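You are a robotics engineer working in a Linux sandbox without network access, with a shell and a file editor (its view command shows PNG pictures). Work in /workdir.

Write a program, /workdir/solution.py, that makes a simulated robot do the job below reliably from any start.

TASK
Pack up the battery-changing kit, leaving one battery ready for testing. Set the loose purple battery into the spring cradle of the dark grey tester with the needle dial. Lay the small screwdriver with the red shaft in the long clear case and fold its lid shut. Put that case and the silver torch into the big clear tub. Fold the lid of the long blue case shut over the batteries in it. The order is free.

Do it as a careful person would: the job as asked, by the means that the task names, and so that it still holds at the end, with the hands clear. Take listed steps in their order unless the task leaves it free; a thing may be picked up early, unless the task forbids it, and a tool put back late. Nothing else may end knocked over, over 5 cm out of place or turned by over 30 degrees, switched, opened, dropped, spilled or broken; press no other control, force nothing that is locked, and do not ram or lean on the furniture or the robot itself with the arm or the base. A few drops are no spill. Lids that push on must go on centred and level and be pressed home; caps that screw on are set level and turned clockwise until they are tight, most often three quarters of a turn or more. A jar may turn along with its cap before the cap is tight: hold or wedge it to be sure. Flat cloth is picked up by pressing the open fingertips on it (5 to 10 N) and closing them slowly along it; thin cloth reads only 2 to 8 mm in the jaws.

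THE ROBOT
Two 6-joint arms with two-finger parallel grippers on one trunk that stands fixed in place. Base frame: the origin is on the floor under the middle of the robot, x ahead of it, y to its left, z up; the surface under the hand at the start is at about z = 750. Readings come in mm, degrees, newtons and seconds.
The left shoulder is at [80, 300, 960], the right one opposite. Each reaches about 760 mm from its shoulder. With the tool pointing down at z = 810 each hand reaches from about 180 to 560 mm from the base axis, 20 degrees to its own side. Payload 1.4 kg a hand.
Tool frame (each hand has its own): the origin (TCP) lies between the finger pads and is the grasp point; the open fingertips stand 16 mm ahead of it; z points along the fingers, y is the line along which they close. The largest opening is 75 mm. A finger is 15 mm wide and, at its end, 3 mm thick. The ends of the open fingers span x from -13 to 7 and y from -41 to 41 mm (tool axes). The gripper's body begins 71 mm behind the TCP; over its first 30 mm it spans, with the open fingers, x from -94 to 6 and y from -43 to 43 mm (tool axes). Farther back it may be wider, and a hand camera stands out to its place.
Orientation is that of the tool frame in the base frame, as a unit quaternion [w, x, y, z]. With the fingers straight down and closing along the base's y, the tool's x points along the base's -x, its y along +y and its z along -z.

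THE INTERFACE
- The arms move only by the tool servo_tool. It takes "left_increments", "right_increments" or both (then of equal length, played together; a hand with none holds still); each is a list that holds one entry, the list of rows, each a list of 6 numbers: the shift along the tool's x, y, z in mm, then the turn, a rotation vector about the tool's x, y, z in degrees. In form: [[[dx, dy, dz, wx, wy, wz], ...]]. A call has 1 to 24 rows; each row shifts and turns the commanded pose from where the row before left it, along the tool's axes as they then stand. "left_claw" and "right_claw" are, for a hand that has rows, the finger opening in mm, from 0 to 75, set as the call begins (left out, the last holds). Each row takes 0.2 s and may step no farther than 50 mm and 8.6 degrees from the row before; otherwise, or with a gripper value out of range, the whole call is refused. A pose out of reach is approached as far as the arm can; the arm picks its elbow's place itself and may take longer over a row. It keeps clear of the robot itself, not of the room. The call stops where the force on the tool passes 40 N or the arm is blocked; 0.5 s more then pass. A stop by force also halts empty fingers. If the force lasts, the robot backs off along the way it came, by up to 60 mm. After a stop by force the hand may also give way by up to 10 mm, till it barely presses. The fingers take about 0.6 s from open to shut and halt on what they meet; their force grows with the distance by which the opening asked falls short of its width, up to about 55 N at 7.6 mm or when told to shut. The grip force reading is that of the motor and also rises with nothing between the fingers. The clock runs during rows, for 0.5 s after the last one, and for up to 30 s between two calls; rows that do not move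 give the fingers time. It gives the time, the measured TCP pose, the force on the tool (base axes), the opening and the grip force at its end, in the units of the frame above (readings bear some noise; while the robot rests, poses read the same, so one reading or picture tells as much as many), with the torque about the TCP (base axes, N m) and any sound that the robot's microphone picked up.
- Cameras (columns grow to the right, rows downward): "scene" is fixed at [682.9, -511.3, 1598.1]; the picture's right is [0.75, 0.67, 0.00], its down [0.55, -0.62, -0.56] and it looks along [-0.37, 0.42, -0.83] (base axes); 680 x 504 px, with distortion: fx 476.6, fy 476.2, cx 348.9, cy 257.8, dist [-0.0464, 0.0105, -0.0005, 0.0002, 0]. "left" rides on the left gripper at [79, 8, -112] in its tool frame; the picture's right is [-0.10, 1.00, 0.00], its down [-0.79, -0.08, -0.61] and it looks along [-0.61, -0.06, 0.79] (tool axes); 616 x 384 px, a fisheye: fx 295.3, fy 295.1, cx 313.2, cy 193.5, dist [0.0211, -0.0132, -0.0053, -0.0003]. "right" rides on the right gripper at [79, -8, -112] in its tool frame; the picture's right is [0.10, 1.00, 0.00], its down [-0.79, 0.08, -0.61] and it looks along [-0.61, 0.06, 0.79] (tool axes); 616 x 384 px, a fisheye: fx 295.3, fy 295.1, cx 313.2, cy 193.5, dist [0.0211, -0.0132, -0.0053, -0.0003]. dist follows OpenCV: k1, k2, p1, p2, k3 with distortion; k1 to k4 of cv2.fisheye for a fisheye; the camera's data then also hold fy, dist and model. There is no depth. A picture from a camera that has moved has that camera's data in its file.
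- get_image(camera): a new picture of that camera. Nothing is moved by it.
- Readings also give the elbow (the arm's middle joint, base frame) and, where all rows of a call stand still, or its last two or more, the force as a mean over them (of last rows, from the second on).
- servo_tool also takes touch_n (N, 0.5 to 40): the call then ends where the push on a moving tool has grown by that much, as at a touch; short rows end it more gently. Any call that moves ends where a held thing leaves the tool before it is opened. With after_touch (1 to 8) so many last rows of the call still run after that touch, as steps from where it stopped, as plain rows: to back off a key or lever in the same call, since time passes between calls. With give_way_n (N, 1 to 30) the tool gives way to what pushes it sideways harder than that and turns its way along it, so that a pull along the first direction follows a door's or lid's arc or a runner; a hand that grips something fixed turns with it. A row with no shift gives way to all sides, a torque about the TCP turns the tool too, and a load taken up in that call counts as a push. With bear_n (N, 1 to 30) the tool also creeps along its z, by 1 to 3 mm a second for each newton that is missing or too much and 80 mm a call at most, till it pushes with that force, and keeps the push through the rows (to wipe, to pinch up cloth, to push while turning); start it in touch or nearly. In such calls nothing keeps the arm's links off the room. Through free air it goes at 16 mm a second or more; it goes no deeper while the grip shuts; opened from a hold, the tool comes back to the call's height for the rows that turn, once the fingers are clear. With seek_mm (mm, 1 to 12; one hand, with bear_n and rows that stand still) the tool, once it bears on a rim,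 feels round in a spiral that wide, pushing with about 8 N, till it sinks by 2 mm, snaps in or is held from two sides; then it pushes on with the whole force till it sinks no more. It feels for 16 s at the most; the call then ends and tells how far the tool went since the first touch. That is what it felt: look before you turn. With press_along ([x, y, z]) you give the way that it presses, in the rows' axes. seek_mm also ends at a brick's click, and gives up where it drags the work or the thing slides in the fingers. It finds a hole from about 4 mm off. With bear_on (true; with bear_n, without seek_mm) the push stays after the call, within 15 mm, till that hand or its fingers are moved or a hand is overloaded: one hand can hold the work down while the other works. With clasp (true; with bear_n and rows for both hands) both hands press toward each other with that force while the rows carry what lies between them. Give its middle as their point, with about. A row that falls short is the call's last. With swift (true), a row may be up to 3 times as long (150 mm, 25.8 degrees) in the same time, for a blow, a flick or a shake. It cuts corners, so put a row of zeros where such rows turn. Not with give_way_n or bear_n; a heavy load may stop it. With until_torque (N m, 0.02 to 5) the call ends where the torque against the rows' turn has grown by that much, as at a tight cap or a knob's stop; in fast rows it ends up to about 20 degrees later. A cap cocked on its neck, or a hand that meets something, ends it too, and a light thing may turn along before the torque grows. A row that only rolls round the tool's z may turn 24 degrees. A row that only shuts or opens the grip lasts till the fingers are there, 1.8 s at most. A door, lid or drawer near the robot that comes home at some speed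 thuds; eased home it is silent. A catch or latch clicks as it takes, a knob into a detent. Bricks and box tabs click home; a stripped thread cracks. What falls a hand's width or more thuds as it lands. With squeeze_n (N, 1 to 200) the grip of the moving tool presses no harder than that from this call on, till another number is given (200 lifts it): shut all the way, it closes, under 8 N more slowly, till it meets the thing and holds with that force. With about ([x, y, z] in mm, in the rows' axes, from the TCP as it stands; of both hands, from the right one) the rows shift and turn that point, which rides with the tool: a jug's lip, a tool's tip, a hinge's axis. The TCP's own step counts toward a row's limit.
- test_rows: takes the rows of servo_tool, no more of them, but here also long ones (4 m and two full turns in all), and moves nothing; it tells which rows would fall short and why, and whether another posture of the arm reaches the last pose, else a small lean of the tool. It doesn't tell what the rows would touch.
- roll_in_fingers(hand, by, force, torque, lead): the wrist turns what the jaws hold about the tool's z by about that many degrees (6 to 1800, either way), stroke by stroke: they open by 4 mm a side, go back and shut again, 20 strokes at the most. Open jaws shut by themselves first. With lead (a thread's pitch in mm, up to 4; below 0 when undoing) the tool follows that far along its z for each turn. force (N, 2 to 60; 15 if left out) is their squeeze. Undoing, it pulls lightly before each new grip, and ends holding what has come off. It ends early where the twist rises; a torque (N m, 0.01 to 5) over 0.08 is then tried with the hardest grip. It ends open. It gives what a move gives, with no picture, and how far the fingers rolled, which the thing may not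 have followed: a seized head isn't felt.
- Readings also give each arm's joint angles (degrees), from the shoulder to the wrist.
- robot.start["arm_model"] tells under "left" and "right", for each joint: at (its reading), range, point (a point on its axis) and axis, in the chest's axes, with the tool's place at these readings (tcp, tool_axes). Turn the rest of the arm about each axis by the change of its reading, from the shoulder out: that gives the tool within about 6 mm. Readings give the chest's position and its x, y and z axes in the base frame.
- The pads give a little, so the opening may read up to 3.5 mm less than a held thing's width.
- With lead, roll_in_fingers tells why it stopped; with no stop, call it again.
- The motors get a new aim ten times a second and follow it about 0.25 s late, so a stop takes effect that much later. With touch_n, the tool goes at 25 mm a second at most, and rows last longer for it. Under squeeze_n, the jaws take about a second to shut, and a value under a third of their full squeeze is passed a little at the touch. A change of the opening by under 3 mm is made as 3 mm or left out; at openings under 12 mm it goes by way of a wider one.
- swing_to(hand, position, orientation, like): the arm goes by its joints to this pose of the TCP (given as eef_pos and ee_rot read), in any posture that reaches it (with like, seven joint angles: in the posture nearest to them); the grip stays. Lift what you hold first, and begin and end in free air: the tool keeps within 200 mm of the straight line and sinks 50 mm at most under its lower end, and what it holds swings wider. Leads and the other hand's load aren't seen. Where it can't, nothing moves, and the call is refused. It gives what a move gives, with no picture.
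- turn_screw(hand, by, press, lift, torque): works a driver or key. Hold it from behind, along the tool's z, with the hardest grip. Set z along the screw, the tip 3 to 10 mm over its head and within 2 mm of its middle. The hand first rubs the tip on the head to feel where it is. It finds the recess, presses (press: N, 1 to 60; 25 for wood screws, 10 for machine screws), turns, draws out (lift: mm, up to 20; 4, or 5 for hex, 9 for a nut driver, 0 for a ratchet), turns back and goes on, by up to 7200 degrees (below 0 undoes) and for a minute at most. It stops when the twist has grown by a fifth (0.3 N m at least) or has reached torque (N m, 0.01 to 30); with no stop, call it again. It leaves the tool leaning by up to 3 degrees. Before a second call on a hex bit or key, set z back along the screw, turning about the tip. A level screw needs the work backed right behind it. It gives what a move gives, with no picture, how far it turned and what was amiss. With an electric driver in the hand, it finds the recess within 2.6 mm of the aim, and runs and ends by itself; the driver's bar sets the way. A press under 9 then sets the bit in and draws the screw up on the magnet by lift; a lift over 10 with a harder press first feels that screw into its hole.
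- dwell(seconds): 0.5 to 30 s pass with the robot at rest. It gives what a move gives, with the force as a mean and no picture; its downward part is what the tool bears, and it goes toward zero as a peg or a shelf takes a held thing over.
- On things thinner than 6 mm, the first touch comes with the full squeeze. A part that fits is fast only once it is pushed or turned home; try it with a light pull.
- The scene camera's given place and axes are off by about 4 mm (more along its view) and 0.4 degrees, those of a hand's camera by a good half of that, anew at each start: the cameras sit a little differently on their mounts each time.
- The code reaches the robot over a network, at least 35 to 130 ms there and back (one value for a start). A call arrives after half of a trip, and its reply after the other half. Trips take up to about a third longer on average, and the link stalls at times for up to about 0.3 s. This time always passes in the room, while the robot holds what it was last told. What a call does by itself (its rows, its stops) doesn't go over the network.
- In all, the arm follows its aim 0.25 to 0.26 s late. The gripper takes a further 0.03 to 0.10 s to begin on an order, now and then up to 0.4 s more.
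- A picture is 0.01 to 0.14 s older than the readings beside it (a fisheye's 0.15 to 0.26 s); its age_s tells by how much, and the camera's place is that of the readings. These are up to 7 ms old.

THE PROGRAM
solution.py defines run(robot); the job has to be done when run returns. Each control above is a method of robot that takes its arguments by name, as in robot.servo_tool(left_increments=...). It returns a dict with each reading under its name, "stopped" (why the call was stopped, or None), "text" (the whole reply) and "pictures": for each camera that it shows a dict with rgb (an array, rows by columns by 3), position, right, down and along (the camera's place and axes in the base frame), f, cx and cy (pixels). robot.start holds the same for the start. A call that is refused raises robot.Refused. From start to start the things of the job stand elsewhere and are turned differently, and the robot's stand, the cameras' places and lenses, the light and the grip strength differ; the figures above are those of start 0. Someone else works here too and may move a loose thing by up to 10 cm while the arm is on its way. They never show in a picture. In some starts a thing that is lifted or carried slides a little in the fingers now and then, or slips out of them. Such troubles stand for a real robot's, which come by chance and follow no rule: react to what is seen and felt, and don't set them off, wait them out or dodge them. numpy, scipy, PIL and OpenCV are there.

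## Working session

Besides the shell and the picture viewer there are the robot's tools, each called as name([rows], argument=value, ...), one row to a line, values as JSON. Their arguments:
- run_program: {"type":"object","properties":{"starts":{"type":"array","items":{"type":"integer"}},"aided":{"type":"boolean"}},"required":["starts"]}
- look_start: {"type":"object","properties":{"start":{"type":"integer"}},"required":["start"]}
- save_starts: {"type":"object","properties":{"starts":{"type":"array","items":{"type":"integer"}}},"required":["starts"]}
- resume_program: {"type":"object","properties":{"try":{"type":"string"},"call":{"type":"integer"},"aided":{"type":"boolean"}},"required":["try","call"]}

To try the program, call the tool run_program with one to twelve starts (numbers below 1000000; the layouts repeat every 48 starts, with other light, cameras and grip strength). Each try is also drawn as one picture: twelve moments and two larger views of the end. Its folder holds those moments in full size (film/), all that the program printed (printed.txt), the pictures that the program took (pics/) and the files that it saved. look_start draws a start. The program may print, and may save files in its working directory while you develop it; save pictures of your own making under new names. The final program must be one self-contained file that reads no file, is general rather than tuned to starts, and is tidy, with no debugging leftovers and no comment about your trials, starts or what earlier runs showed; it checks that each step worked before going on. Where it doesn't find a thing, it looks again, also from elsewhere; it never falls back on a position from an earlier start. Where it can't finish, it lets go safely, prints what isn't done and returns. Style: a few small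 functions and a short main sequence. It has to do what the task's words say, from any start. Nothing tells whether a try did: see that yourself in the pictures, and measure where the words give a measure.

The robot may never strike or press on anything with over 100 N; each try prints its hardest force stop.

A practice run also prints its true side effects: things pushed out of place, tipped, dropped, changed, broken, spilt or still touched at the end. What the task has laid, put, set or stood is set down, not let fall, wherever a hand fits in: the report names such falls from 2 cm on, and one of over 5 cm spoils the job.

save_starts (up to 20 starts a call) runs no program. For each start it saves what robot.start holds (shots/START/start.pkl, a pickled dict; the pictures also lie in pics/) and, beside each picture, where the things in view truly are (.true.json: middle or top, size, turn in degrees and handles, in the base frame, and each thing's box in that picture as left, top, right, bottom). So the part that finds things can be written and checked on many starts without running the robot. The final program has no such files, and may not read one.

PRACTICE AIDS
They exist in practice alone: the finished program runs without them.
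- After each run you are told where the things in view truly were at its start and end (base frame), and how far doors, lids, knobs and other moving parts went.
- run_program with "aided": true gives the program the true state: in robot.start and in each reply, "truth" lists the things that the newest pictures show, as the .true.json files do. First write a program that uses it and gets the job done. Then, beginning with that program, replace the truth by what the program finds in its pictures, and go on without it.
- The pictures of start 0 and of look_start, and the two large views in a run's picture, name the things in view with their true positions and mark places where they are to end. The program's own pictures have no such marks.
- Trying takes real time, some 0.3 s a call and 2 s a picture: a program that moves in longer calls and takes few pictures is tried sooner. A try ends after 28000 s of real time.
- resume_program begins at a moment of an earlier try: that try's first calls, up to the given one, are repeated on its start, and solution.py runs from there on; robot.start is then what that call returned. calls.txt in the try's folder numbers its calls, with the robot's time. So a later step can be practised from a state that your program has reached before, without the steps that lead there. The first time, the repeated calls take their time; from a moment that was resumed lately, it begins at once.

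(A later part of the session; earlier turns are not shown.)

```bash
cd /workdir && cat src/d_room.py src/e_things.py src/f_finding.py
```

```text
# ---------------------------------------------------------------- shapes and room to move

DOWN = np.diag([-1.0, 1, -1, 1])
FREE_AIR = TABLE + 140
AMPLE = 16.0
FINGER = np.array([                 # sections along the tool's z: z, x from, x to, thickness
    (16, -5, 5, 3), (0, -21, 6, 5.5), (-20, -41, 7, 11), (-34, -60, 8, 16), (-43, -92, 9, 22), (-62, -92, 10, 22)])
FINGER_MARKS = np.array([[5.3, -39.3, 12.5], [5.3, 39.3, 12.5]])


def block(low, high, spacing=6.0):
    """Points that fill a box."""
    return lattice(*(np.linspace(a, b, int(np.ceil((b - a) / spacing)) + 1) for a, b in zip(low, high)))


def rounded_square(half_x, half_y, z, count=150):
    around = np.linspace(0, 2 * np.pi, count, endpoint=False)
    x, y = np.cos(around), np.sin(around)
    return np.c_[half_x * x, half_y * y, 0 * x] / (x ** 4 + y ** 4)[:, None] ** 0.25 + z * Z


def balls(points, radius=0.0):
    return np.c_[points, np.full(len(points), radius)]


def placed(pose, shape):
    return np.c_[apply(pose, shape[:, :3]), shape[:, 3]]


@functools.lru_cache
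def hand_shape(gap):
    """The hand as balls in the tool's frame: rows of x, y, z and radius."""
    pieces = [[[80, 0, -118, 22], [-44, 0, -105, 34], [-82, 0, -88, 22], [-44, 0, -165, 40], [-44, 0, -235, 48]],
              balls(block((0, 0, -118), (60, 0, -118), 15), 10), balls(lattice(range(-86, 1, 12), [-36, 36], [-72]), 9),
              balls(lattice([-86, -1], [-22, -7, 7, 22], [-72]), 9)]
    for z in (14.5, 8, 0, -10, -21, -34, -52):
        back, front, thickness = (np.interp(-z, -FINGER[:, 0], FINGER[:, i]) for i in (1, 2, 3))
        xs = np.linspace(back + thickness / 3, front - thickness / 3, int((front - back) / (thickness / 2 + 6)) + 2)
        pieces.append(balls(lattice(xs, [(gap + thickness) / 2, -(gap + thickness) / 2], [z]), thickness / 2))
    return np.vstack(pieces)


def lowest(poses, shape):
    return np.min(poses[..., 2, :3] @ shape[:, :3].T - shape[:, 3], -1) + poses[..., 2, 3]


def raised(poses, shape, floor):
    """The poses, lifted as far as it takes to keep the shape above a floor."""
    poses = np.array(poses)
    poses[..., 2, 3] += np.maximum(0, floor - lowest(poses, shape))
    return poses


def leaning(chain, position, yaw, lean):
    """A pose with the fingers down, but leaning away from the arm's foot."""
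    return shift(position) @ turn(lean * unit(np.cross(position - chain.points[0], Z))) @ turn(yaw * Z) @ DOWN


class Room:
    """What a hand has to keep clear of: the table, the beam that bears the arms and the given points."""
    BEAM = np.vstack([block((160, -430, 796), (160, 430, 860)), block((60, -430, 860), (160, 430, 860), 8)])

    def __init__(self, clouds):
        self.tree = cKDTree(np.vstack([self.BEAM, *clouds]))

    def clearance(self, poses, shape):
        """For each pose, how far the shape stays from everything."""
        poses = np.array(poses)
        points = shape[:, :3] @ poses[:, :3, :3].transpose(0, 2, 1) + poses[:, None, :3, 3]
        free = np.where(shape[:, 2] < -25, points[..., 2] - TABLE, np.inf)
        for part in (shape[:, 3] <= 11, shape[:, 3] > 11):
            nearest = self.tree.query(points[:, part], distance_upper_bound=AMPLE + shape[part, 3].max(initial=0))[0]
            free[:, part] = np.minimum(free[:, part], nearest)
        return np.min(free - shape[:, 3], 1)

    def crowding(self, poses, shape):
        """For each pose, what it costs to come so close to things."""
        clearance = self.clearance(poses, shape)
        return np.where(clearance > 2, 40 / clearance.clip(2, AMPLE) - 40 / AMPLE, np.inf)


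def cheapest(options, rate, budget):
    """The best outcome of rate(option, budget left) over (cost, option) pairs, that cost added; or None."""
    best = None
    for cost, option in sorted(options, key=lambda pair: pair[0]):
        if cost + 0.3 >= budget:
            break
        outcome = rate(option, budget - cost)
        if outcome and outcome.cost + cost < budget:
            budget = outcome.cost + cost
            best = outcome._replace(cost=budget)
    return best


class Route(NamedTuple):
    """A way down from free air: its top, a pose just short of the goal, and the goal."""
    cost: float
    top: np.ndarray = None
    near: np.ndarray = None
    goal: np.ndarray = None


def route_to(chain, goal, shape, room, budget):
    """The roomiest way down to a pose, or None; its last leg runs along the fingers."""
    near, motors = goal @ shift(-32 * Z), chain.reaches(goal)
    if motors is None or chain.reaches(near) is None:
        return None
    shape = np.vstack([shape, balls([apply(inv(goal), chain.forward(motors)[1][4])], 48)])
    least = room.crowding(between(near, goal, 8), shape).max()
    outward = unit((goal[:3, 3] - chain.points[0]) * [1, 1, 0])

    def rate(bend, budget):
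        top = raised(nudged(near, np.r_[-bend[0] * outward, bend[1] * np.cross(outward, Z)]), shape, FREE_AIR)
        cost = room.crowding(between(top, near, 9), shape).max() - least if chain.may_reach(top[None])[0] else np.inf
        return Route(max(cost, 0), top, near, goal) if cost < budget and chain.reaches(top) is not None else None

    bends = (0, 0), (30, 0), (0, 12), (30, 12), (70, 0), (70, 12), (0, 24), (-30, 0)
    return cheapest([(least + 0.02 * i, bend) for i, bend in enumerate(bends)], rate, budget)


def best_route(chain, costs, goals, shape, room, budget):
    """The best route to any of an array of goals, each of which has a cost of its own."""
    likely = chain.may_reach(goals) & (costs < budget)
    if not likely.any():
        return None
    options = [(cost + crowding, (goal, crowding)) for cost, goal, crowding
               in zip(costs[likely], goals[likely], room.crowding(goals[likely], shape))]

    def rate(option, budget):
        route = route_to(chain, option[0], shape, room, budget + option[1])
        return route and route._replace(cost=route.cost - option[1])

    return cheapest(options, rate, budget)
# ---------------------------------------------------------------- what the things look like

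class Paint(NamedTuple):
    """A colour: its ranges of red, blue and light, and the mix of channels in which its rim shows."""
    low: tuple
    high: tuple
    contrast: tuple


WOOD = Paint((-0.16, -0.4, -1.3), (0.16, 0.12, 0.6), ())
CLEAR = Paint((-0.13, 0.12, -0.6), (0.0, 0.4, 0.7), (-3, -1, 4, 0))
BLUISH = Paint((-0.35, 0.15, -0.7), (-0.08, 0.55, 0.5), (-3, 0, 3, 0))
TEAL = Paint((-0.7, 0.25, -0.8), (-0.22, 0.7, 0.3), (-2, 0, 2, 0))
SILVER = Paint((-0.2, 0.24, -0.8), (-0.04, 0.48, 2), (0, 0, 0, 1.5))
PALE = SILVER._replace(contrast=(-1.5, 0, 1.5, 0))
PURPLE = Paint((0.02, 0.45, -1.3), (0.5, 1.2, 0.4), (0, -1.5, 1.5, 0))
WHITE = Paint((-0.25, 0.2, -0.2), (0.05, 0.5, 2), (0.3, 0.4, 0.3, 0))
RED = Paint((0.25, -0.15, -1.6), (2, 0.5, 0.2), (2, -2, 0, 0))
SLATE = Paint((-0.7, 0.3, -2.2), (-0.1, 1.0, -0.35), (-1, -0.5, 0.5, 0))
YELLOW = Paint((-0.1, -2, -0.8), (0.5, -0.3, 1), (1, 0.5, -1.5, 0))


def rod(*rings):
    """The rings of a round part along x, each given by its x, radius and height."""
    around = np.linspace(0, 2 * np.pi, 24, endpoint=False)
    return np.vstack([np.c_[x + 0 * around, r * np.cos(around), z + r * np.sin(around)] for x, r, z in rings])


def rod_bulk(*rings):
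    """Points all over such a round part."""
    xs, radii, heights = np.transpose(rings)
    return rod(*((x, np.interp(x, xs, radii), np.interp(x, xs, heights)) for x in np.arange(xs[0], xs[-1] + 1, 6)))[::2]


def plate(xs, ys, z, corner=0.0):
    """The rim of a level rectangle with round corners."""
    around = np.radians(np.arange(7.5, 360, 15))
    x, y = np.cos(around), np.sin(around)
    return np.c_[np.where(x > 0, xs[1] - corner, xs[0] + corner) + corner * x,
                 np.where(y > 0, ys[1] - corner, ys[0] + corner) + corner * y, z + 0 * x]


class Kind(NamedTuple):
    """A kind of thing: convex parts with their paints, and points that fill it.

    Its frame stands on the table under its middle, with x along its length.
    """
    parts: list
    bulk: np.ndarray


def hinge(width, height, angle):
    """The pose of a case's lid, turned open about the upper edge of its +y side."""
    return shift([0, width / 2, height]) @ turn(-angle * X) @ shift([0, -width / 2, -height])


def case_kind(paint, length, width, height, angle):
    xs, ys = np.array([-length, length]) / 2, np.array([-width, width]) / 2
    inset, lid = np.array([3, -3]), hinge(width, height, angle)
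    tray = np.vstack([plate(xs + inset, ys + inset, 0, 4), plate(xs, ys, height, 6)])
    cover = apply(lid, np.vstack([plate(xs, ys, height, 6), plate(xs + inset / 2, ys + inset / 2, height + 7, 5)]))
    edge = apply(lid, lattice(xs + 2 * inset, [ys[0], ys[0] + 3], [height, height + 7]))
    parts = [(tray, paint), (cover, paint), (edge, paint)] if angle else [(np.vstack([tray, cover]), paint)]
    walls = block((xs[0], ys[0], 0), (xs[1], ys[1], height))
    walls = walls[(abs(walls[:, 0]) > xs[1] - 1) | (abs(walls[:, 1]) > ys[1] - 1)]
    return Kind(parts, np.vstack([walls, apply(lid, block((xs[0], ys[0], height), (xs[1], ys[1], height + 7), 7))]))


BATTERY = Kind([(rod((-25, 7, 7), (9.5, 7, 7)), PURPLE), (rod((9.3, 7, 7), (22.3, 7, 7)), PALE)],
               rod_bulk((-24, 7, 7), (24, 7, 7)))
TESTER = Kind([(np.vstack([plate((-42.2, 36.4), (-13, 89.3), z, 2) for z in (0, 22.4)]), SLATE),
               (plate((-34.8, 29), (43, 81.7), 22.7), WHITE),
               (np.vstack([plate((-9.6, 3.6), (17.4, 30.6), z, 6.6) for z in (23, 27)]), YELLOW)],
              np.vstack([block((-43, 14, 0), (37, 90, 22.5)), block((-43, -14, 0), (-32, 14, 22.5)),
                         block((26, -14, 0), (37, 14, 24)), plate((-9.6, 3.6), (17.4, 30.6), 27, 6.6)]))
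SCREWDRIVER = Kind([(rod((-64, 6, 6.5), (12, 6, 6.5)), CLEAR), (rod((13, 2.5, 6.5), (56, 2.3, 6.5)), RED)],
                   rod_bulk((-69, 6.5, 6.5), (12, 6.5, 6.5), (15, 3, 6.5), (69, 3, 6.5)))
TORCH = Kind([(rod((-81, 14, 14), (26, 15, 19.5)), SILVER),
              (rod((26, 15, 19.5), (44, 21, 20.5), (83, 21.7, 22)), SILVER)],
             rod_bulk((-84, 14, 14), (26, 15, 19.5), (44, 21, 21), (84, 22, 22)))
TUB = Kind([(np.vstack([rounded_square(129.4, 132.4, z, 48) for z in (103, 111)] + [rounded_square(108, 111.3, 8, 48)]), BLUISH),
            (rounded_square(69.6, 72, 6, 48), BLUISH)],
           np.vstack([rounded_square(103 + z / 6.5, 107 + z / 6.5, z) for z in range(8, 117, 6)] +
                     [rounded_square(128 + out, 132 + out, z) for out in (0, 6) for z in (104, 110, 116)]))
CLEAR_SIZE, BLUE_SIZE = (212, 68, 19), (200, 74, 20)
CLEAR_OPEN, CLEAR_SHUT = (case_kind(CLEAR, *CLEAR_SIZE, angle) for angle in (95, 0))
BLUE_OPEN, BLUE_SHUT = (case_kind(TEAL, *BLUE_SIZE, angle) for angle in (90, 0))
# ---------------------------------------------------------------- finding things

FLAT = np.eye(6)[[0, 1, 5]]


class Sighting(NamedTuple):
    """A fitted pose, the share of the visible outline that agrees with it, and how much was visible."""
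    pose: np.ndarray
    agreement: float
    visible: float


def outline(view, pose, corners, count=64):
    """Points, in the thing's frame, that go round a convex part as the view sees it."""
    rays = apply(pose, corners) - view.pose[:3, 3]
    along = rays.mean(0) / norm(rays.mean(0))
    across = np.linalg.svd(along[None])[2][1:]
    flat = 1000 * rays @ across.T / (rays @ along)[:, None]
    order = cv2.convexHull(np.float32(flat), returnPoints=False).ravel()
    order = np.append(order, order[0])
    length = np.r_[0, np.cumsum(norm(np.diff(flat[order], axis=0), axis=1))]
    stations = np.linspace(0, length[-1], count, endpoint=False)
    return np.transpose([np.interp(stations, length, column) for column in corners[order].T])


def edge_offsets(view, pose, part, freedoms, reach):
    """For the visible points of a part's outline: how far out the picture's edge lies (pixels, nan
    where there is none), and how the point moves outward with each freedom of the pose."""
    points = outline(view, pose, part[0])
    pixels, *moved = view.project(np.array([apply(pose @ step_pose(step), points) for step in [np.zeros(6), *freedoms]]))
    normals = (np.roll(pixels, 1, 0) - np.roll(pixels, -1, 0))[:, ::-1] * [1, -1]
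    normals *= np.sign(np.sum(normals * (pixels - pixels.mean(0)))) / (norm(normals, axis=1, keepdims=True) + 1e-9)
    steps = np.arange(-reach - 1.5, reach + 1.6, 0.5)
    lines = pixels[:, None] + steps[:, None] * normals[:, None]
    beside = normals[:, None, ::-1] * [1, -1]
    values = np.mean([sample(view.channels, lines + side * beside) for side in (-1, 0, 1)], 0) @ part[1].contrast
    falls = sum(values[:, i:i - 6] - values[:, 6 - i:len(steps) - i] for i in (0, 1, 2)) / 2.5
    clear = sample(view.clear, lines) > 0.9
    falls *= clear[:, :-6] & clear[:, 6:]
    best = 1 + np.argmax((np.minimum(falls, 0.3 + falls / 4) * (1 - (steps[3:-3] / reach) ** 2 / 2))[:, 1:-1], 1)
    before, peak, after = (falls[np.arange(len(best)), best + i] for i in (-1, 0, 1))
    offsets = np.where(peak > 0.12, steps[best + 3] + np.clip(peak_offset(before, peak, after), -1, 1) / 2, np.nan)
    seen = clear[:, abs(steps) < 2.6].all(1)
    return offsets[seen], np.sum((np.array(moved) - pixels) * normals, 2).T[seen]


def fit_outline(kind, pose, views, freedoms=FLAT, reaches=(8, 5, 3, 3)):
    """Moves the pose till the parts' outlines lie on the pictures' edges."""
    for reach in reaches:
        found = [edge_offsets(view, pose, part, freedoms, reach) for view in views for part in kind.parts]
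        offsets, slopes = (np.concatenate(column) for column in zip(*found))
        good, change = np.isfinite(offsets), np.zeros(len(freedoms))
        for tolerance in np.geomspace(reach, reach / 4, 5):
            weighted = slopes[good].T / (1 + ((offsets[good] - slopes[good] @ change) / tolerance) ** 2) ** 2
            change = np.linalg.solve(weighted @ slopes[good] + 0.1 * np.eye(len(change)), weighted @ offsets[good])
        pose = pose @ step_pose(change @ freedoms)
    agreeing = np.sum(abs(offsets - slopes @ change) < 1.5)
    return Sighting(pose, agreeing / max(len(offsets), 1), len(offsets) / 64 / len(kind.parts))


def paint_map(views, paint, cells):
    """For each point, the share of the views in which it shows the paint."""
    hits, looks = 0, 0.3
    for view in views:
        painted = cv2.inRange(view.tints, paint.low, paint.high) / np.float32(255)
        both = sample(np.dstack([painted * view.clear, view.clear]), view.project(cells))
        hits, looks = hits + both[..., 0], looks + both[..., 1]
    return hits / looks


def stencil(corners, yaw, cell):
    """A filter that answers to a part's footprint with nothing of its paint round it."""
    gap = 1 + int(np.ptp(corners[:, 2]) / 6 / cell)
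    half = int(norm(corners[:, :2], axis=1).max() / cell) + 2 * gap + 4
    footprint = apply(turn(yaw * Z), corners)[:, 1::-1] / cell + half
    inside = cv2.fillConvexPoly(np.zeros((2 * half + 1,) * 2, np.float32),
                                cv2.convexHull(np.int32(footprint * 16)), 1, shift=4)
    ring = cv2.dilate(inside, np.ones((4 * gap + 5,) * 2)) - cv2.dilate(inside, np.ones((2 * gap + 1,) * 2))
    return inside / inside.sum() - ring / ring.sum()


def likely_poses(kind, views, area, base, count=4, cell=3.0):
    """The poses at which the parts' paints stand out best."""
    xs, ys = (np.arange(low, high, cell) for low, high in zip(*area))
    yaws = np.arange(0, 360, 6)
    scores = np.zeros((len(yaws), len(xs), len(ys)), np.float32)
    for corners, paint in kind.parts:
        shown = paint_map(views, paint, lattice(xs, ys, [base + corners[:, 2].mean()]).reshape(len(xs), -1, 3))
        scores += [cv2.filter2D(shown, -1, stencil(corners, yaw, cell), borderType=cv2.BORDER_REPLICATE) for yaw in yaws]
    span = int(np.ptp(kind.bulk[:, 1]) / 4 / cell) + 2
    for _ in range(count):
        k, i, j = np.unravel_index(scores.argmax(), scores.shape)
        if scores[k, i, j] > 0.15 * len(kind.parts):
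            yield shift([xs[i], ys[j], base]) @ turn(yaws[k] * Z)
        scores[np.arange(k - 4, k + 5) % len(yaws), max(i - span, 0):i + span + 1, max(j - span, 0):j + span + 1] = 0


def search(kind, views, area, base, hints=()):
    """The best sighting of a kind of thing that lies at one of the hinted poses or else within the area."""
    best = Sighting(np.eye(4), 0, 0)
    for pose in itertools.chain(hints, likely_poses(kind, views, area, base)):
        nearest = sorted(views, key=lambda view: (sample(view.clear, view.project(pose[None, :3, 3]))[0] < 1,
                                                  norm(view.pose[:3, 3] - pose[:3, 3])))
        sighting = fit_outline(kind, pose, nearest[:4])
        if sighting.visible > 0.3 and sighting.agreement > best.agreement + (0.05 if hints else 0):
            best = sighting
        if hints and best.agreement > 0.88:
            break
    return best


def work_area(views):
    """The part of the table in which things may lie, from its near edge on."""
    xs = np.arange(150, 400, 3.0)
    wood = paint_map(views, WOOD, lattice(xs, np.arange(-500, 500, 10), [TABLE]).reshape(len(xs), -1, 3)).mean(1)
    edge = xs[np.argmax(wood > 0.5 * wood.max())]
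    return (edge, -720), (edge + 600, 620)
```

```bash
cd /workdir && cat src/g_arm.py src/h_bench.py
```

```text
# ---------------------------------------------------------------- moving an arm

class Arm:
    """Moves one hand to true poses, making up for the friction in its soft joints."""
    FRICTION = np.array([0.15, 0.62, 0.3, 0.2, 0.3, 0.3])       # degrees that a joint trails its aim

    def __init__(self, robot, side):
        self.robot, self.side, self.chain = robot, side, Chain(robot.start, side)
        self.note(robot.start)
        self.aim = self.motors
        self.way_out = [shift(40 * Z) @ self.pose]
        self.take(None)

    def take(self, thing, hold=None):
        self.held, self.hold, self.load = thing, hold, thing.as_load(hold) if thing else np.zeros((0, 4))

    def inward(self, pose):
        """The level direction from a pose to the arm's foot."""
        return unit((self.chain.points[0] - pose[:3, 3]) * [1, 1, 0])

    def note(self, reply):
        w, *xyz = reply[f"{self.side}_ee_rot"]
        pose = frame(Rotation.from_quat([*xyz, w]).as_matrix().T, reply[f"{self.side}_eef_pos"])
        self.motors = self.chain.inverse(pose, np.array(reply[f"{self.side}_joint angles"])[self.chain.used])[0]
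        self.gap, self.reply = reply[f"{self.side}_finger_gap"], reply

    @property
    def links(self):
        return self.motors + self.chain.sag(self.motors) - self.chain.PLAY * np.tanh((self.aim - self.motors) / 0.1)

    @property
    def pose(self):
        return self.chain.true_pose(self.links, self.chain.errors)

    def body(self):
        """The arm, its hand and its load as balls in the base frame."""
        joints = self.chain.forward(self.motors)[1]
        links = np.linspace(joints[:-1], joints[1:], 10).reshape(-1, 3)
        return np.vstack([balls(links, 55), placed(self.pose, np.vstack([hand_shape(int(self.gap)), self.load]))])

    def rows(self, start, end):
        step = inv(self.chain.forward(start)[0]) @ self.chain.forward(end)[0]
        if norm(step[:3, 3]) < 49 and norm(angles(step)) < 8.5:
            return [np.r_[step[:3, 3], angles(step)].tolist()]
        return self.rows(start, (start + end) / 2) + self.rows((start + end) / 2, end)

    def send(self, aims, claw=None, **options):
        rows = [row for start, end in zip([self.aim, *aims], aims) for row in self.rows(start, end)]
        if claw is not None:
            options[f"{self.side}_claw"] = float(claw)
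        for first in range(0, len(rows), 24):
            self.note(self.robot.servo_tool(**{f"{self.side}_increments": [rows[first:first + 24]]}, **options))
            if self.reply["stopped"]:
                break
        self.aim = self.motors if self.reply["stopped"] else aims[-1]
        self.check_load()
        if self.reply["stopped"]:
            raise Trouble(f"the {self.side} arm stopped: {self.reply['stopped']}")

    def check_load(self):
        if self.held and self.gap < self.held.grasp.width / 2:
            thing = self.held
            thing.lay(self.pose @ self.hold, TABLE)
            thing.known = False
            self.take(None)
            raise Trouble(f"the {thing.name} slipped out of the fingers")

    def drive(self, targets, rest=0, **options):
        """Takes the motors through the targets, aiming ahead of them by their friction."""
        lag, aims = np.clip(self.aim - self.motors, -self.FRICTION - 0.6, self.FRICTION + 0.6), []
        for start, end in zip([self.motors, *targets], targets):
            lag = np.clip(lag + 4 * (end - start), np.minimum(lag, -self.FRICTION), np.maximum(lag, self.FRICTION))
            aims.append(end + lag)
        self.send(aims + aims[-1:] * rest, **options)

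    def follow(self, poses, **options):
        targets = [self.motors]
        for pose in poses:
            targets.append(self.chain.motors_for(pose, targets[-1])[0])
        self.drive(targets[1:], **options)

    def slide(self, goal, pace=20, **options):
        """Goes straight to a pose; pace is the length of a row."""
        self.follow(between(self.pose, goal, pace), **options)

    def settle(self, goal, tolerance=1.5, tries=4):
        """Corrects what is left of the way to a pose."""
        for _ in range(tries):
            miss = difference(goal, self.pose)
            if norm(miss[:3]) < tolerance and norm(miss[3:]) < 1.5:
                break
            self.follow([goal])

    def relax(self):
        """Stops pushing on whatever the hand touches."""
        self.send([self.motors] * 2)

    def swing(self, end, **options):
        """Goes through free air to the motors' angles, lifting the shoulder on the way if the hand would dip."""
        self.withdraw()
        shape = np.vstack([hand_shape(75), self.load])

        def path(shares, lift):
            return self.motors + np.outer(shares, end - self.motors) - np.outer(np.sin(np.pi * shares), [0, lift, 0, 0, 0, 0])

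        for lift in range(0, 30, 3):
            poses = [self.chain.true_pose(q + self.chain.sag(q), self.chain.errors) for q in path(np.linspace(0, 1, 11), lift)]
            heights = [lowest(pose, shape) for pose in poses]
            if min(heights) > min(FREE_AIR, heights[0], heights[-1]) - 5:
                break
        steps = np.array([difference(*pair) for pair in zip(poses, poses[1:])])
        count = int(10 * max(norm(steps[:, :3], axis=1).max() / 42, norm(steps[:, 3:], axis=1).max() / 8)) + 1
        paces = np.cumsum([0.4] + [1] * count + [0.4])
        self.drive(path(paces / paces[-1], lift), rest=2, **options)
        if abs(end - self.motors).max() > 6:
            raise Trouble(f"the {self.side} arm fell short of a pose")

    def withdraw(self, **options):
        """Goes back up to free air the way it came down."""
        if self.way_out:
            stations = [self.pose] + self.way_out
            self.way_out = stations[-1:]
            self.follow([pose for leg, pace in zip(zip(stations, stations[1:]), (12, 25, 25)) for pose in between(*leg, pace)], **options)
            self.way_out = []

    def set_jaws(self, opening, **options):
        self.send([self.aim], claw=opening, **options)
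# ---------------------------------------------------------------- the bench: both arms and the things

class Grasp(NamedTuple):
    """How a thing is taken across its length."""
    stations: tuple     # where along it
    height: float       # of the gripped line above its underside
    depth: float        # how far ahead of the TCP that line lies
    width: float
    opening: float      # of the jaws as they come down round it
    release: float      # of the jaws as they let it go
    rolls: tuple        # how far the hand may lean sideways as it picks
    keep_off: float = 0  # how far the fingers stay from its middle


class Thing:
    """A thing of the job; sure is the agreement from which a sighting of it counts."""

    def __init__(self, name, kind, sure, grasp=None):
        self.name, self.kind, self.sure, self.grasp = name, kind, sure, grasp
        self.pose, self.known, self.contents = None, False, []

    def move_to(self, pose):
        for thing in self.contents:
            thing.move_to(pose @ inv(self.pose) @ thing.pose)
        self.pose = pose

    def lay(self, line, base):
        """Notes that it lies on a floor of the given height, under the line along which it was held."""
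        self.move_to(shift([*line[:2, 3], base]) @ turn(heading(line[:3, 0]) * Z))

    def find(self, views, area=None, margin=0.0):
        """Looks for it within the area, or else round its last place, and tells whether it was seen."""
        base, hints = (TABLE, []) if self.pose is None else (self.pose[2, 3], [self.pose])
        reach = 115 + np.ptp(self.kind.bulk[:, 0]) / 2
        sighting = search(self.kind, views, area or (self.pose[:2, 3] - reach, self.pose[:2, 3] + reach), base, hints)
        if sighting.agreement < self.sure + margin:
            return False
        self.move_to(sighting.pose)
        self.known = True
        return True

    def points(self):
        return apply(self.pose, self.kind.bulk)

    def as_load(self, hold):
        """Its shape in the frame of the tool that holds it."""
        corners = np.vstack([part[0] for part in self.kind.parts])
        return balls(apply(hold @ shift(-self.grasp.height * Z), np.vstack([corners[::3], self.kind.bulk[::13]])))


class Bench:
    LOOKOUTS = np.array([           # joint angles from which either hand overlooks its half of the table
        (8, 5, 105, 84, 90, 0), (48, 22, 84, 80, 80, 25), (25, 36, 64, 72, 100, -15),
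        (3, 24, 86, 52, 90, -65), (-20, 16, 94, 78, 84, 5)])
    PARKED = np.array([-68, 21, 90, 68, 90, 0])

    def __init__(self, robot):
        self.robot, self.arms = robot, [Arm(robot, side) for side in ("left", "right")]
        self.screwdriver = Thing("screwdriver", SCREWDRIVER, 0.5, Grasp((-15, -40), 6.5, 11, 13, 28, 23, (0, 10, 20)))
        self.torch = Thing("torch", TORCH, 0.4, Grasp((-20, -45, 5), 17, 3, 30, 46, 38, (0, 12, 24)))
        self.battery = Thing("battery", BATTERY, 0.55, Grasp((-1,), 7, 12.5, 14, 25, 19, (0, 10, 20, 30)))
        self.clear_case = Thing("clear case", CLEAR_OPEN, 0.5, Grasp((26, -26, 38, -38), 14, 8, 68, 75, 75, (0,), 18))
        self.blue_case = Thing("blue case", BLUE_OPEN, 0.5)
        self.tester = Thing("tester", TESTER, 0.55)
        self.tub = Thing("tub", TUB, 0.45)
        self.things = [value for value in vars(self).values() if isinstance(value, Thing)]
        self.calibration = self.area = self.at_work = None

    def survey(self):
        """Shows the table to both hands' cameras, calibrates the arms on these pictures and finds the things."""
        views = []
        for arm in self.arms[::-1]:
            own = [View(self.robot.start["pictures"][arm.side], arm.chain, arm.links)]
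            for lookout in self.LOOKOUTS:
                arm.swing(lookout)
                own.append(self.picture(arm))
            arm.swing(self.PARKED)
            find_fingertips(arm.chain, own)
            views += own
        views.append(self.picture())
        self.calibration = Calibration([arm.chain for arm in self.arms], views)
        self.area = work_area(views)
        for thing in self.things:
            thing.find(views, self.area)

    def use(self, arm):
        """Gets the other arm out of the way."""
        if self.at_work not in (arm, None):
            self.at_work.swing(self.PARKED)
        self.at_work = arm

    def picture(self, arm=None):
        camera = arm.side if arm else "scene"
        picture = self.robot.get_image(camera=camera)["pictures"][camera]
        if not arm:
            return View(picture)
        arm.motors = arm.chain.inverse(camera_pose(picture) @ inv(arm.chain.mount), arm.motors)[0]
        return View(picture, arm.chain, arm.links, arm.gap)

    def look(self, arm):
        """A view from a hand's camera, which also serves to keep the calibration up to date."""
        view = self.picture(arm)
        self.calibration.add(view)
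        if arm.held:
            view.hide(placed(arm.pose @ arm.hold @ shift(-arm.held.grasp.height * Z), balls(arm.held.kind.bulk, 4)))
        return view

    def overlook(self):
        """A view from the scene camera."""
        view = self.picture()
        view.pose = self.calibration.survey[-1].pose
        for arm in self.arms:
            view.hide(arm.body())
        return view

    def locate(self, *things):
        """Looks again, from more and more places, for those of the things whose place is not known."""
        for thing in things:
            if not thing.known and not self.seek(thing):
                raise Trouble(f"the {thing.name} is nowhere to be seen")

    def seek(self, thing):
        last_place = np.array([400, 1, TABLE]) if thing.pose is None else thing.pose[:3, 3]
        views = []
        for arm in [arm for arm in self.arms if arm.held] or sorted(self.arms, key=lambda arm: norm(arm.chain.points[0] - last_place)):
            self.use(arm)
            for lookout in sorted(self.LOOKOUTS, key=lambda q: norm(arm.chain.forward(q)[0][:3, 3] - last_place)):
                arm.swing(lookout, claw=None if arm.held else 75)
                views += [self.look(arm)]
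                if len(views) > 1 and thing.find(views + [self.overlook()], self.area, margin=0.15):
                    return True
        return thing.find(views + [self.overlook()], self.area)

    def confirm(self, thing, views):
        """Checks that a thing is still about where it was, and gives the small correction of its pose."""
        before = thing.pose
        thing.known = thing.find(views)
        if not thing.known:
            raise Trouble(f"the {thing.name} is not to be seen where it was")
        if norm(thing.points() - apply(before, thing.kind.bulk), axis=1).max() > 15:
            raise Trouble(f"the {thing.name} has been moved")
        return thing.pose @ inv(before)

    def mind_tub(self, views):
        """Makes sure that the tub, the one tall thing, has not been moved into the way."""
        before = self.tub.pose
        if self.tub.known and self.tub.find(views, margin=0.1):
            if norm(difference(self.tub.pose, before)[:3]) > 15:
                raise Trouble("the tub has been moved")
            self.tub.move_to(before)

    def room(self, *without):
        return Room([thing.points() for thing in self.things if thing.known and thing not in without])
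```

```bash
cd /workdir && cat src/i_carry.py src/j_steps.py src/k_main.py
```

```text
# ---------------------------------------------------------------- planning to pick and place

BUDGET = 45
VIA_TABLE = Route(9)        # stands for laying a thing down somewhere else first


class Plan(NamedTuple):
    """A hold is the pose, in the tool's frame, of the line along which a thing is gripped."""
    cost: float
    arm: Arm
    hold: np.ndarray
    route: Route


class Detour(NamedTuple):
    cost: float
    plan: Plan
    pose: np.ndarray


class Spots(NamedTuple):
    """Where a thing may be laid: (cost, pose) pairs, the height of the floor there, and the room round it.

    sequel is a pose that the thing is to be brought to from there.
    """
    poses: list
    floor: float
    room: Room
    sequel: np.ndarray = None


def both_ways(values):
    return np.unique([sign * value for value in values for sign in (1, -1)])


def holds(grasp):
    """The ways to hold a thing, as (cost, hold) pairs."""
    for x, flip, pitch in itertools.product(grasp.stations, (0, 180), both_ways((0, 11, 22, 32, 42))):
        hold = shift(grasp.depth * Z) @ inv(shift(x * X) @ turn(pitch * Y) @ turn(flip * Z) @ DOWN)
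        covered = apply(inv(hold), [[5, 0, 16], [6, 0, 0], [-5, 0, 16], [-20, 0, 1]])[:, 0]
        if not grasp.keep_off or min(covered * np.sign(x)) > grasp.keep_off:
            yield abs(abs(x) - abs(grasp.stations[0])) / 20 + (pitch / 20) ** 2, hold


def tools_at(thing, poses, hold, rolls):
    """The tool's poses with the held thing at each of the poses and the hand leaning sideways by each roll."""
    leans = np.array([shift(thing.grasp.height * Z) @ turn(roll * X) @ inv(hold) for roll in rolls])
    return (np.array(poses)[:, None] @ leans).reshape(-1, 4, 4)


def pick_route(arm, thing, pose, hold, room, budget):
    rolls = both_ways(thing.grasp.rolls)
    goals = raised(tools_at(thing, [pose], hold, rolls), hand_shape(thing.grasp.width + 2), pose[2, 3] + 1)
    return best_route(arm.chain, (rolls / 12) ** 2, goals, hand_shape(thing.grasp.opening), room, budget)


def place_route(arm, thing, hold, spots, budget):
    hand, load = hand_shape(thing.grasp.release), thing.as_load(hold)
    rolls = both_ways((0, 10, 19, 27, 36) if any(thing.grasp.rolls) else (0, 10, 19, 27))
    costs, poses = zip(*spots.poses)
    costs = np.add.outer(costs, (rolls / (25 if any(thing.grasp.rolls) else 13)) ** 2).ravel()
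    goals = raised(tools_at(thing, poses, hold, rolls), np.vstack([hand, load]), spots.floor)
    if spots.sequel is not None:
        ends = tools_at(thing, [spots.sequel], hold, rolls)
        costs += np.where(arm.chain.may_reach(shift(-8 * arm.inward(ends[0])) @ ends),
                          spots.room.crowding(ends, hand[hand[:, 2] < -5]), np.inf)
    brushing = load + 0.07 * (load.mean(0) - load)
    return best_route(arm.chain, costs, goals, np.vstack([hand, brushing]), spots.room, budget)


def plan_carry(bench, thing, spots, budget=BUDGET, detour=VIA_TABLE):
    """The best arm, hold and way to pick a thing up so that it can be laid on one of the spots."""
    room = bench.room(thing)

    def rate(option, budget):
        arm, hold = option
        pick = pick_route(arm, thing, thing.pose, hold, room, budget) or detour
        place = pick and place_route(arm, thing, hold, spots, budget - pick.cost)
        return place and Plan(pick.cost + place.cost, arm, hold, pick)

    return cheapest([(cost, (arm, hold)) for arm in bench.arms for cost, hold in holds(thing.grasp)], rate, budget)


def plan_detour(bench, thing, plan):
    """A plan to lay a thing where the plan's arm can take it with the plan's hold, and that spot."""
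    room, (edge, _), shape = bench.room(thing), bench.area[0], balls(thing.kind.bulk[::7], 10)
    poses = np.array([flat_pose(*where) for where in lattice(edge + np.arange(60, 400, 40), np.arange(-120, 330, 40), np.arange(0, 360, 20))])
    poses = poses[plan.arm.chain.may_reach(shift(-25 * plan.arm.inward(thing.pose)) @ tools_at(thing, poses, plan.hold, [0]))]
    costs = room.crowding(poses, shape) + [norm(difference(pose, thing.pose) / [150, 150, 150, 90, 90, 90]) for pose in poses]

    def rate(pose, budget):
        pick = pick_route(plan.arm, thing, pose, plan.hold, room, budget)
        first = pick and plan_carry(bench, thing, Spots([(0, pose)], TABLE, room), budget - pick.cost, None)
        return first and Detour(first.cost + pick.cost, first, pose)

    return cheapest([(costs[i], poses[i]) for i in np.argsort(costs)[:40]], rate, BUDGET)


# ---------------------------------------------------------------- picking and placing

def approach(bench, arm, thing, route, close_look=True, **options):
    """Goes down a route till just short of its goal, looking at the thing that it leads to; gives the corrected goal."""
    bench.use(arm)
    arm.swing(arm.chain.motors_for(route.top)[0], **options)
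    views = [bench.look(arm), bench.overlook()]
    if thing is not bench.tub:
        bench.mind_tub(views)
    change = bench.confirm(thing, views if thing is bench.tub else views[:1]) if thing else np.eye(4)
    arm.way_out = [route.top]
    arm.slide(change @ route.near, rest=2)
    if close_look:
        change = bench.confirm(thing, [bench.look(arm), views[0]]) @ change
    arm.way_out = [change @ route.near, route.top]
    arm.settle(change @ route.near, tolerance=2)
    return change @ route.goal


def pick(bench, thing, plan):
    arm, grasp = plan.arm, thing.grasp
    goal = approach(bench, arm, thing, plan.route, claw=grasp.opening)
    arm.slide(goal, pace=8)
    arm.settle(goal)
    arm.set_jaws(0, squeeze_n=30)
    if not grasp.width - 5 < arm.gap < grasp.width + 3:
        arm.set_jaws(grasp.opening)
        thing.known = False
        raise Trouble(f"the jaws missed the {thing.name}")
    line = inv(arm.pose) @ thing.pose @ shift(grasp.height * Z)
    along, across = unit(line[:3, 0] * [1, 0, 1]), np.sign(line[1, 1]) * Y
    arm.take(thing, frame([along, across, np.cross(along, across)], line[:3, 3] * [1, 0, 1]))
    arm.way_out = [shift(20 * Z) @ arm.pose] + arm.way_out[1:]
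    arm.withdraw()


def let_go(arm, base):
    """Opens the jaws and notes where the thing now lies."""
    thing, line = arm.held, arm.pose @ arm.hold
    arm.take(None)
    thing.lay(line, base)
    arm.relax()
    arm.set_jaws(thing.grasp.release)


def put_down(bench, arm, spots, target=None, close_look=False):
    thing = arm.held
    route = place_route(arm, thing, arm.hold, spots, np.inf)
    if not route:
        raise Trouble(f"there is no way to lay the {thing.name} down as it is held")
    goal = approach(bench, arm, target, route, close_look)
    arm.slide(goal, pace=8)
    arm.settle(goal, tolerance=2, tries=2)
    let_go(arm, spots.floor)
    arm.withdraw(rest=2)
    thing.known = thing.find([bench.look(arm)])
    if not thing.known:
        raise Trouble(f"the {thing.name} is not to be seen where it was laid")


def take_up(bench, thing, spots):
    """Gets a thing into a hand that can lay it on one of the spots, and gives that hand's arm."""
    for arm in bench.arms:
        if arm.held is thing:
            return arm
    bench.locate(thing)
    plan = plan_carry(bench, thing, spots)
    if plan and plan.route.goal is None:
        detour = plan_detour(bench, thing, plan)
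        if detour:
            pick(bench, thing, detour.plan)
            put_down(bench, detour.plan.arm, Spots([(0, detour.pose)], TABLE, bench.room(thing)))
        plan = plan_carry(bench, thing, spots, detour=None)
    if not plan:
        raise Trouble(f"neither hand can take the {thing.name} to its place")
    pick(bench, thing, plan)
    return plan.arm
# ---------------------------------------------------------------- the steps of the job

CASE_FLOOR, TUB_FLOOR, CRADLE_FLOOR, RAILS = TABLE + 4, TABLE + 7, TABLE + 10, TABLE + 13.5


def either_end(pose):
    return [pose, pose @ turn(180 * Z)]


def stow_screwdriver(bench):
    screwdriver, case = bench.screwdriver, bench.clear_case
    bench.locate(case, screwdriver)
    spots = Spots([(cost, pose) for cost, y in ((0, -8), (0.7, -14)) for pose in either_end(case.pose @ shift([0, y, 4]))],
                  CASE_FLOOR, bench.room(screwdriver))
    put_down(bench, take_up(bench, screwdriver, spots), spots, case, close_look=True)
    if np.any(abs(apply(inv(case.pose), screwdriver.points())[:, :2]) > [106, 34]):
        raise Trouble("the screwdriver does not lie in the clear case")
    bench.things.remove(screwdriver)


class Stroke(NamedTuple):
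    """A route to behind an open lid, and the poses that lead from there down onto the shut lid."""
    cost: float
    arm: Arm
    route: Route
    arc: np.ndarray


def plan_stroke(bench, case, size):
    _, width, height = size
    tips = np.array([apply(case.pose @ hinge(width, height, angle), [0, 13 - width / 2, height + 10])
                     for angle in np.linspace(120, 0, 13)])
    hand, room, others = hand_shape(0), bench.room(), bench.room(case)

    def rate(option, budget):
        arm, yaw, lean = option
        bearing = heading(tips[6] - arm.chain.points[0])
        arc = np.array([shift(tip) for tip in tips - tips[6]]) @ leaning(arm.chain, tips[6], bearing + yaw, lean) @ shift(-15 * Z)
        if any(arm.chain.reaches(pose) is None for pose in arc[::4]):
            return None
        cost = others.crowding(arc, hand).max()
        route = route_to(arm.chain, arc[0], hand, room, budget - cost)
        return route and Stroke(cost + route.cost, arm, route, arc)

    return cheapest([((lean / 15) ** 2 + abs(yaw) / 100, (arm, yaw, lean)) for arm in bench.arms
                     for yaw in both_ways((0, 35, 70, 100)) for lean in (0, 10, 20, 30, 40)], rate, BUDGET)


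def press(arm, pose, depths, done=lambda: False):
    """Aims deeper and deeper under a pose, and gives how far above it the hand has stayed."""
    for depth in depths:
        arm.follow([shift(-depth * Z) @ pose], rest=1)
        if done():
            break
    return arm.pose[2, 3] - pose[2, 3]


def shut_lid(bench, case, size, shut):
    bench.locate(case)
    stroke = plan_stroke(bench, case, size)
    if not stroke:
        raise Trouble(f"neither hand can get behind the lid of the {case.name}")
    arm = stroke.arm
    arc = approach(bench, arm, case, stroke.route, close_look=False, claw=0) @ inv(stroke.arc[0]) @ stroke.arc
    arm.slide(arc[0], pace=12)
    arm.way_out = [raised(arc[-1], hand_shape(0), FREE_AIR)]
    arm.follow(arc[1:])
    left_over = press(arm, arc[-1], (5, 10, 15, 21), lambda: "click" in arm.reply["text"])
    latched = "click" in arm.reply["text"] or left_over < -3
    arm.way_out = [shift(30 * Z) @ arc[-1], stroke.route.top]
    arm.withdraw(rest=2)
    views = [bench.look(arm), bench.overlook()]
    case.kind = max(case.kind, shut, key=lambda kind: fit_outline(kind, case.pose, views).agreement)
    case.known = case.find(views[:1])
    if case.kind is not shut or not latched:
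        raise Trouble(f"the lid of the {case.name} is not shut")


def shut_clear_case(bench):
    shut_lid(bench, bench.clear_case, CLEAR_SIZE, CLEAR_SHUT)


def shut_blue_case(bench):
    shut_lid(bench, bench.blue_case, BLUE_SIZE, BLUE_SHUT)


def case_spots(bench, side):
    poses = either_end(bench.tub.pose @ turn(side * Z) @ shift([0, -24, 7]))
    return Spots([(0, pose) for pose in poses], TUB_FLOOR, bench.room(bench.clear_case))


def torch_spots(bench, case_pose):
    """Places on the tub's floor beside a case that has the given pose."""
    case, tub = bench.clear_case, bench.tub
    side = min(range(0, 360, 90), key=lambda side: apply(inv(tub.pose @ turn(side * Z)), case_pose[:3, 3])[1])
    poses = [(abs(x) / 30, pose) for x in (-14, 0, 14) for y in (42, 52, 60)
             for pose in either_end(tub.pose @ turn(side * Z) @ shift([x, y, 7]))]
    others = [thing.points() for thing in bench.things if thing not in (case, bench.torch) and thing.known]
    return Spots(poses, TUB_FLOOR, Room(others + [apply(case_pose, case.kind.bulk)]))


class Side(NamedTuple):
    cost: float
    angle: float


def stow_case(bench):
    def rate(side, budget):
        spots = case_spots(bench, side)
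        first = plan_carry(bench, bench.clear_case, spots, budget)
        second = first and plan_carry(bench, bench.torch, torch_spots(bench, spots.poses[0][1]), budget - first.cost)
        return second and Side(first.cost + second.cost, side)

    bench.locate(bench.tub, bench.clear_case, bench.torch)
    side = cheapest([(0, side) for side in range(0, 360, 90)], rate, 2 * BUDGET)
    if not side:
        raise Trouble("neither hand reaches into the tub")
    spots = case_spots(bench, side.angle)
    put_down(bench, take_up(bench, bench.clear_case, spots), spots, bench.tub)
    bench.tub.contents.append(bench.clear_case)


def stow_torch(bench):
    bench.locate(bench.tub, bench.torch)
    spots = torch_spots(bench, bench.clear_case.pose)
    put_down(bench, take_up(bench, bench.torch, spots), spots, bench.tub)


def in_cradle(tester, x, z, tilt):
    """The battery's pose with the middle of its plus end at x and z and its minus end raised by tilt."""
    return tester.pose @ shift([x, 0, z]) @ turn(tilt * Y) @ shift([-25, 0, -7])


def insert_battery(bench):
    """Sets the battery's plus end against the cradle's plate and levels it, which pushes the spring back."""
    battery, tester = bench.battery, bench.tester
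    spots = Spots([(0, in_cradle(tester, 19, 21, 18))], CRADLE_FLOOR, bench.room(battery), in_cradle(tester, 26, 19, 0))
    arm = take_up(bench, battery, spots)
    route = place_route(arm, battery, arm.hold, spots, np.inf)
    if not route:
        raise Trouble("there is no way to set the battery in as it is held")
    goal = approach(bench, arm, tester, route)
    grip = inv(in_cradle(tester, 19, 21, 18)) @ goal
    arm.slide(shift(6 * Z) @ goal, pace=8)
    arm.settle(shift(6 * Z) @ goal)
    arm.slide(goal, pace=3)
    arm.settle(goal, tolerance=2, tries=2)
    arm.slide(in_cradle(tester, 27, 21, 18) @ grip, pace=3)
    arm.follow(raised([in_cradle(tester, 27.5, 21 - 4 * share, 18 - 19 * share) @ grip for share in np.linspace(0, 1, 8)],
                      hand_shape(14), RAILS - 2), rest=1)
    let_go(arm, CRADLE_FLOOR)
    arm.way_out[0] = arm.pose @ shift(-32 * Z)
    arm.slide(arm.way_out[0], pace=8, rest=2)
    return arm


def load_battery(bench):
    battery, tester = bench.battery, bench.tester
    bench.locate(tester, battery)
    arm = insert_battery(bench)
    tester.find([bench.look(arm)])
    arm.set_jaws(0)
    on_top = shift(apply(tester.pose, [-6, 0, 24]) - apply(arm.pose, 15.5 * Z)) @ arm.pose
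    arm.slide(shift(12 * Z) @ on_top, pace=10)
    arm.settle(shift(12 * Z) @ on_top)
    left_over = press(arm, on_top, (-6, 0, 6))
    arm.slide(shift(25 * Z) @ on_top, pace=6)
    arm.withdraw(rest=2, claw=75)
    view = bench.look(arm)
    tester.find([view])
    battery.move_to(in_cradle(tester, 26, 17, 0))
    battery.known = battery.find([view])
    offset = difference(battery.pose, in_cradle(tester, 26, 17, 0))
    say("   seat", left_over, offset)
    if not battery.known or left_over > 2.5 or norm(offset[:3]) > 5 or norm(offset[3:]) > 6:
        raise Trouble("the battery does not sit in the cradle")
# ---------------------------------------------------------------- the job

def attempt(bench, step, tries=3):
    """Takes a step, beginning it anew after trouble, and tells whether it got done."""
    for _ in range(tries):
        try:
            step(bench)
            return True
        except Trouble as trouble:
            print(f"{step.__name__}: {trouble}")
    return False


STEPS = [shut_blue_case, stow_screwdriver, shut_clear_case, load_battery, stow_case, stow_torch]


def run(robot):
    bench = Bench(robot)
    bench.survey()
    for step in STEPS:
        attempt(bench, step)
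    bench.use(None)
```

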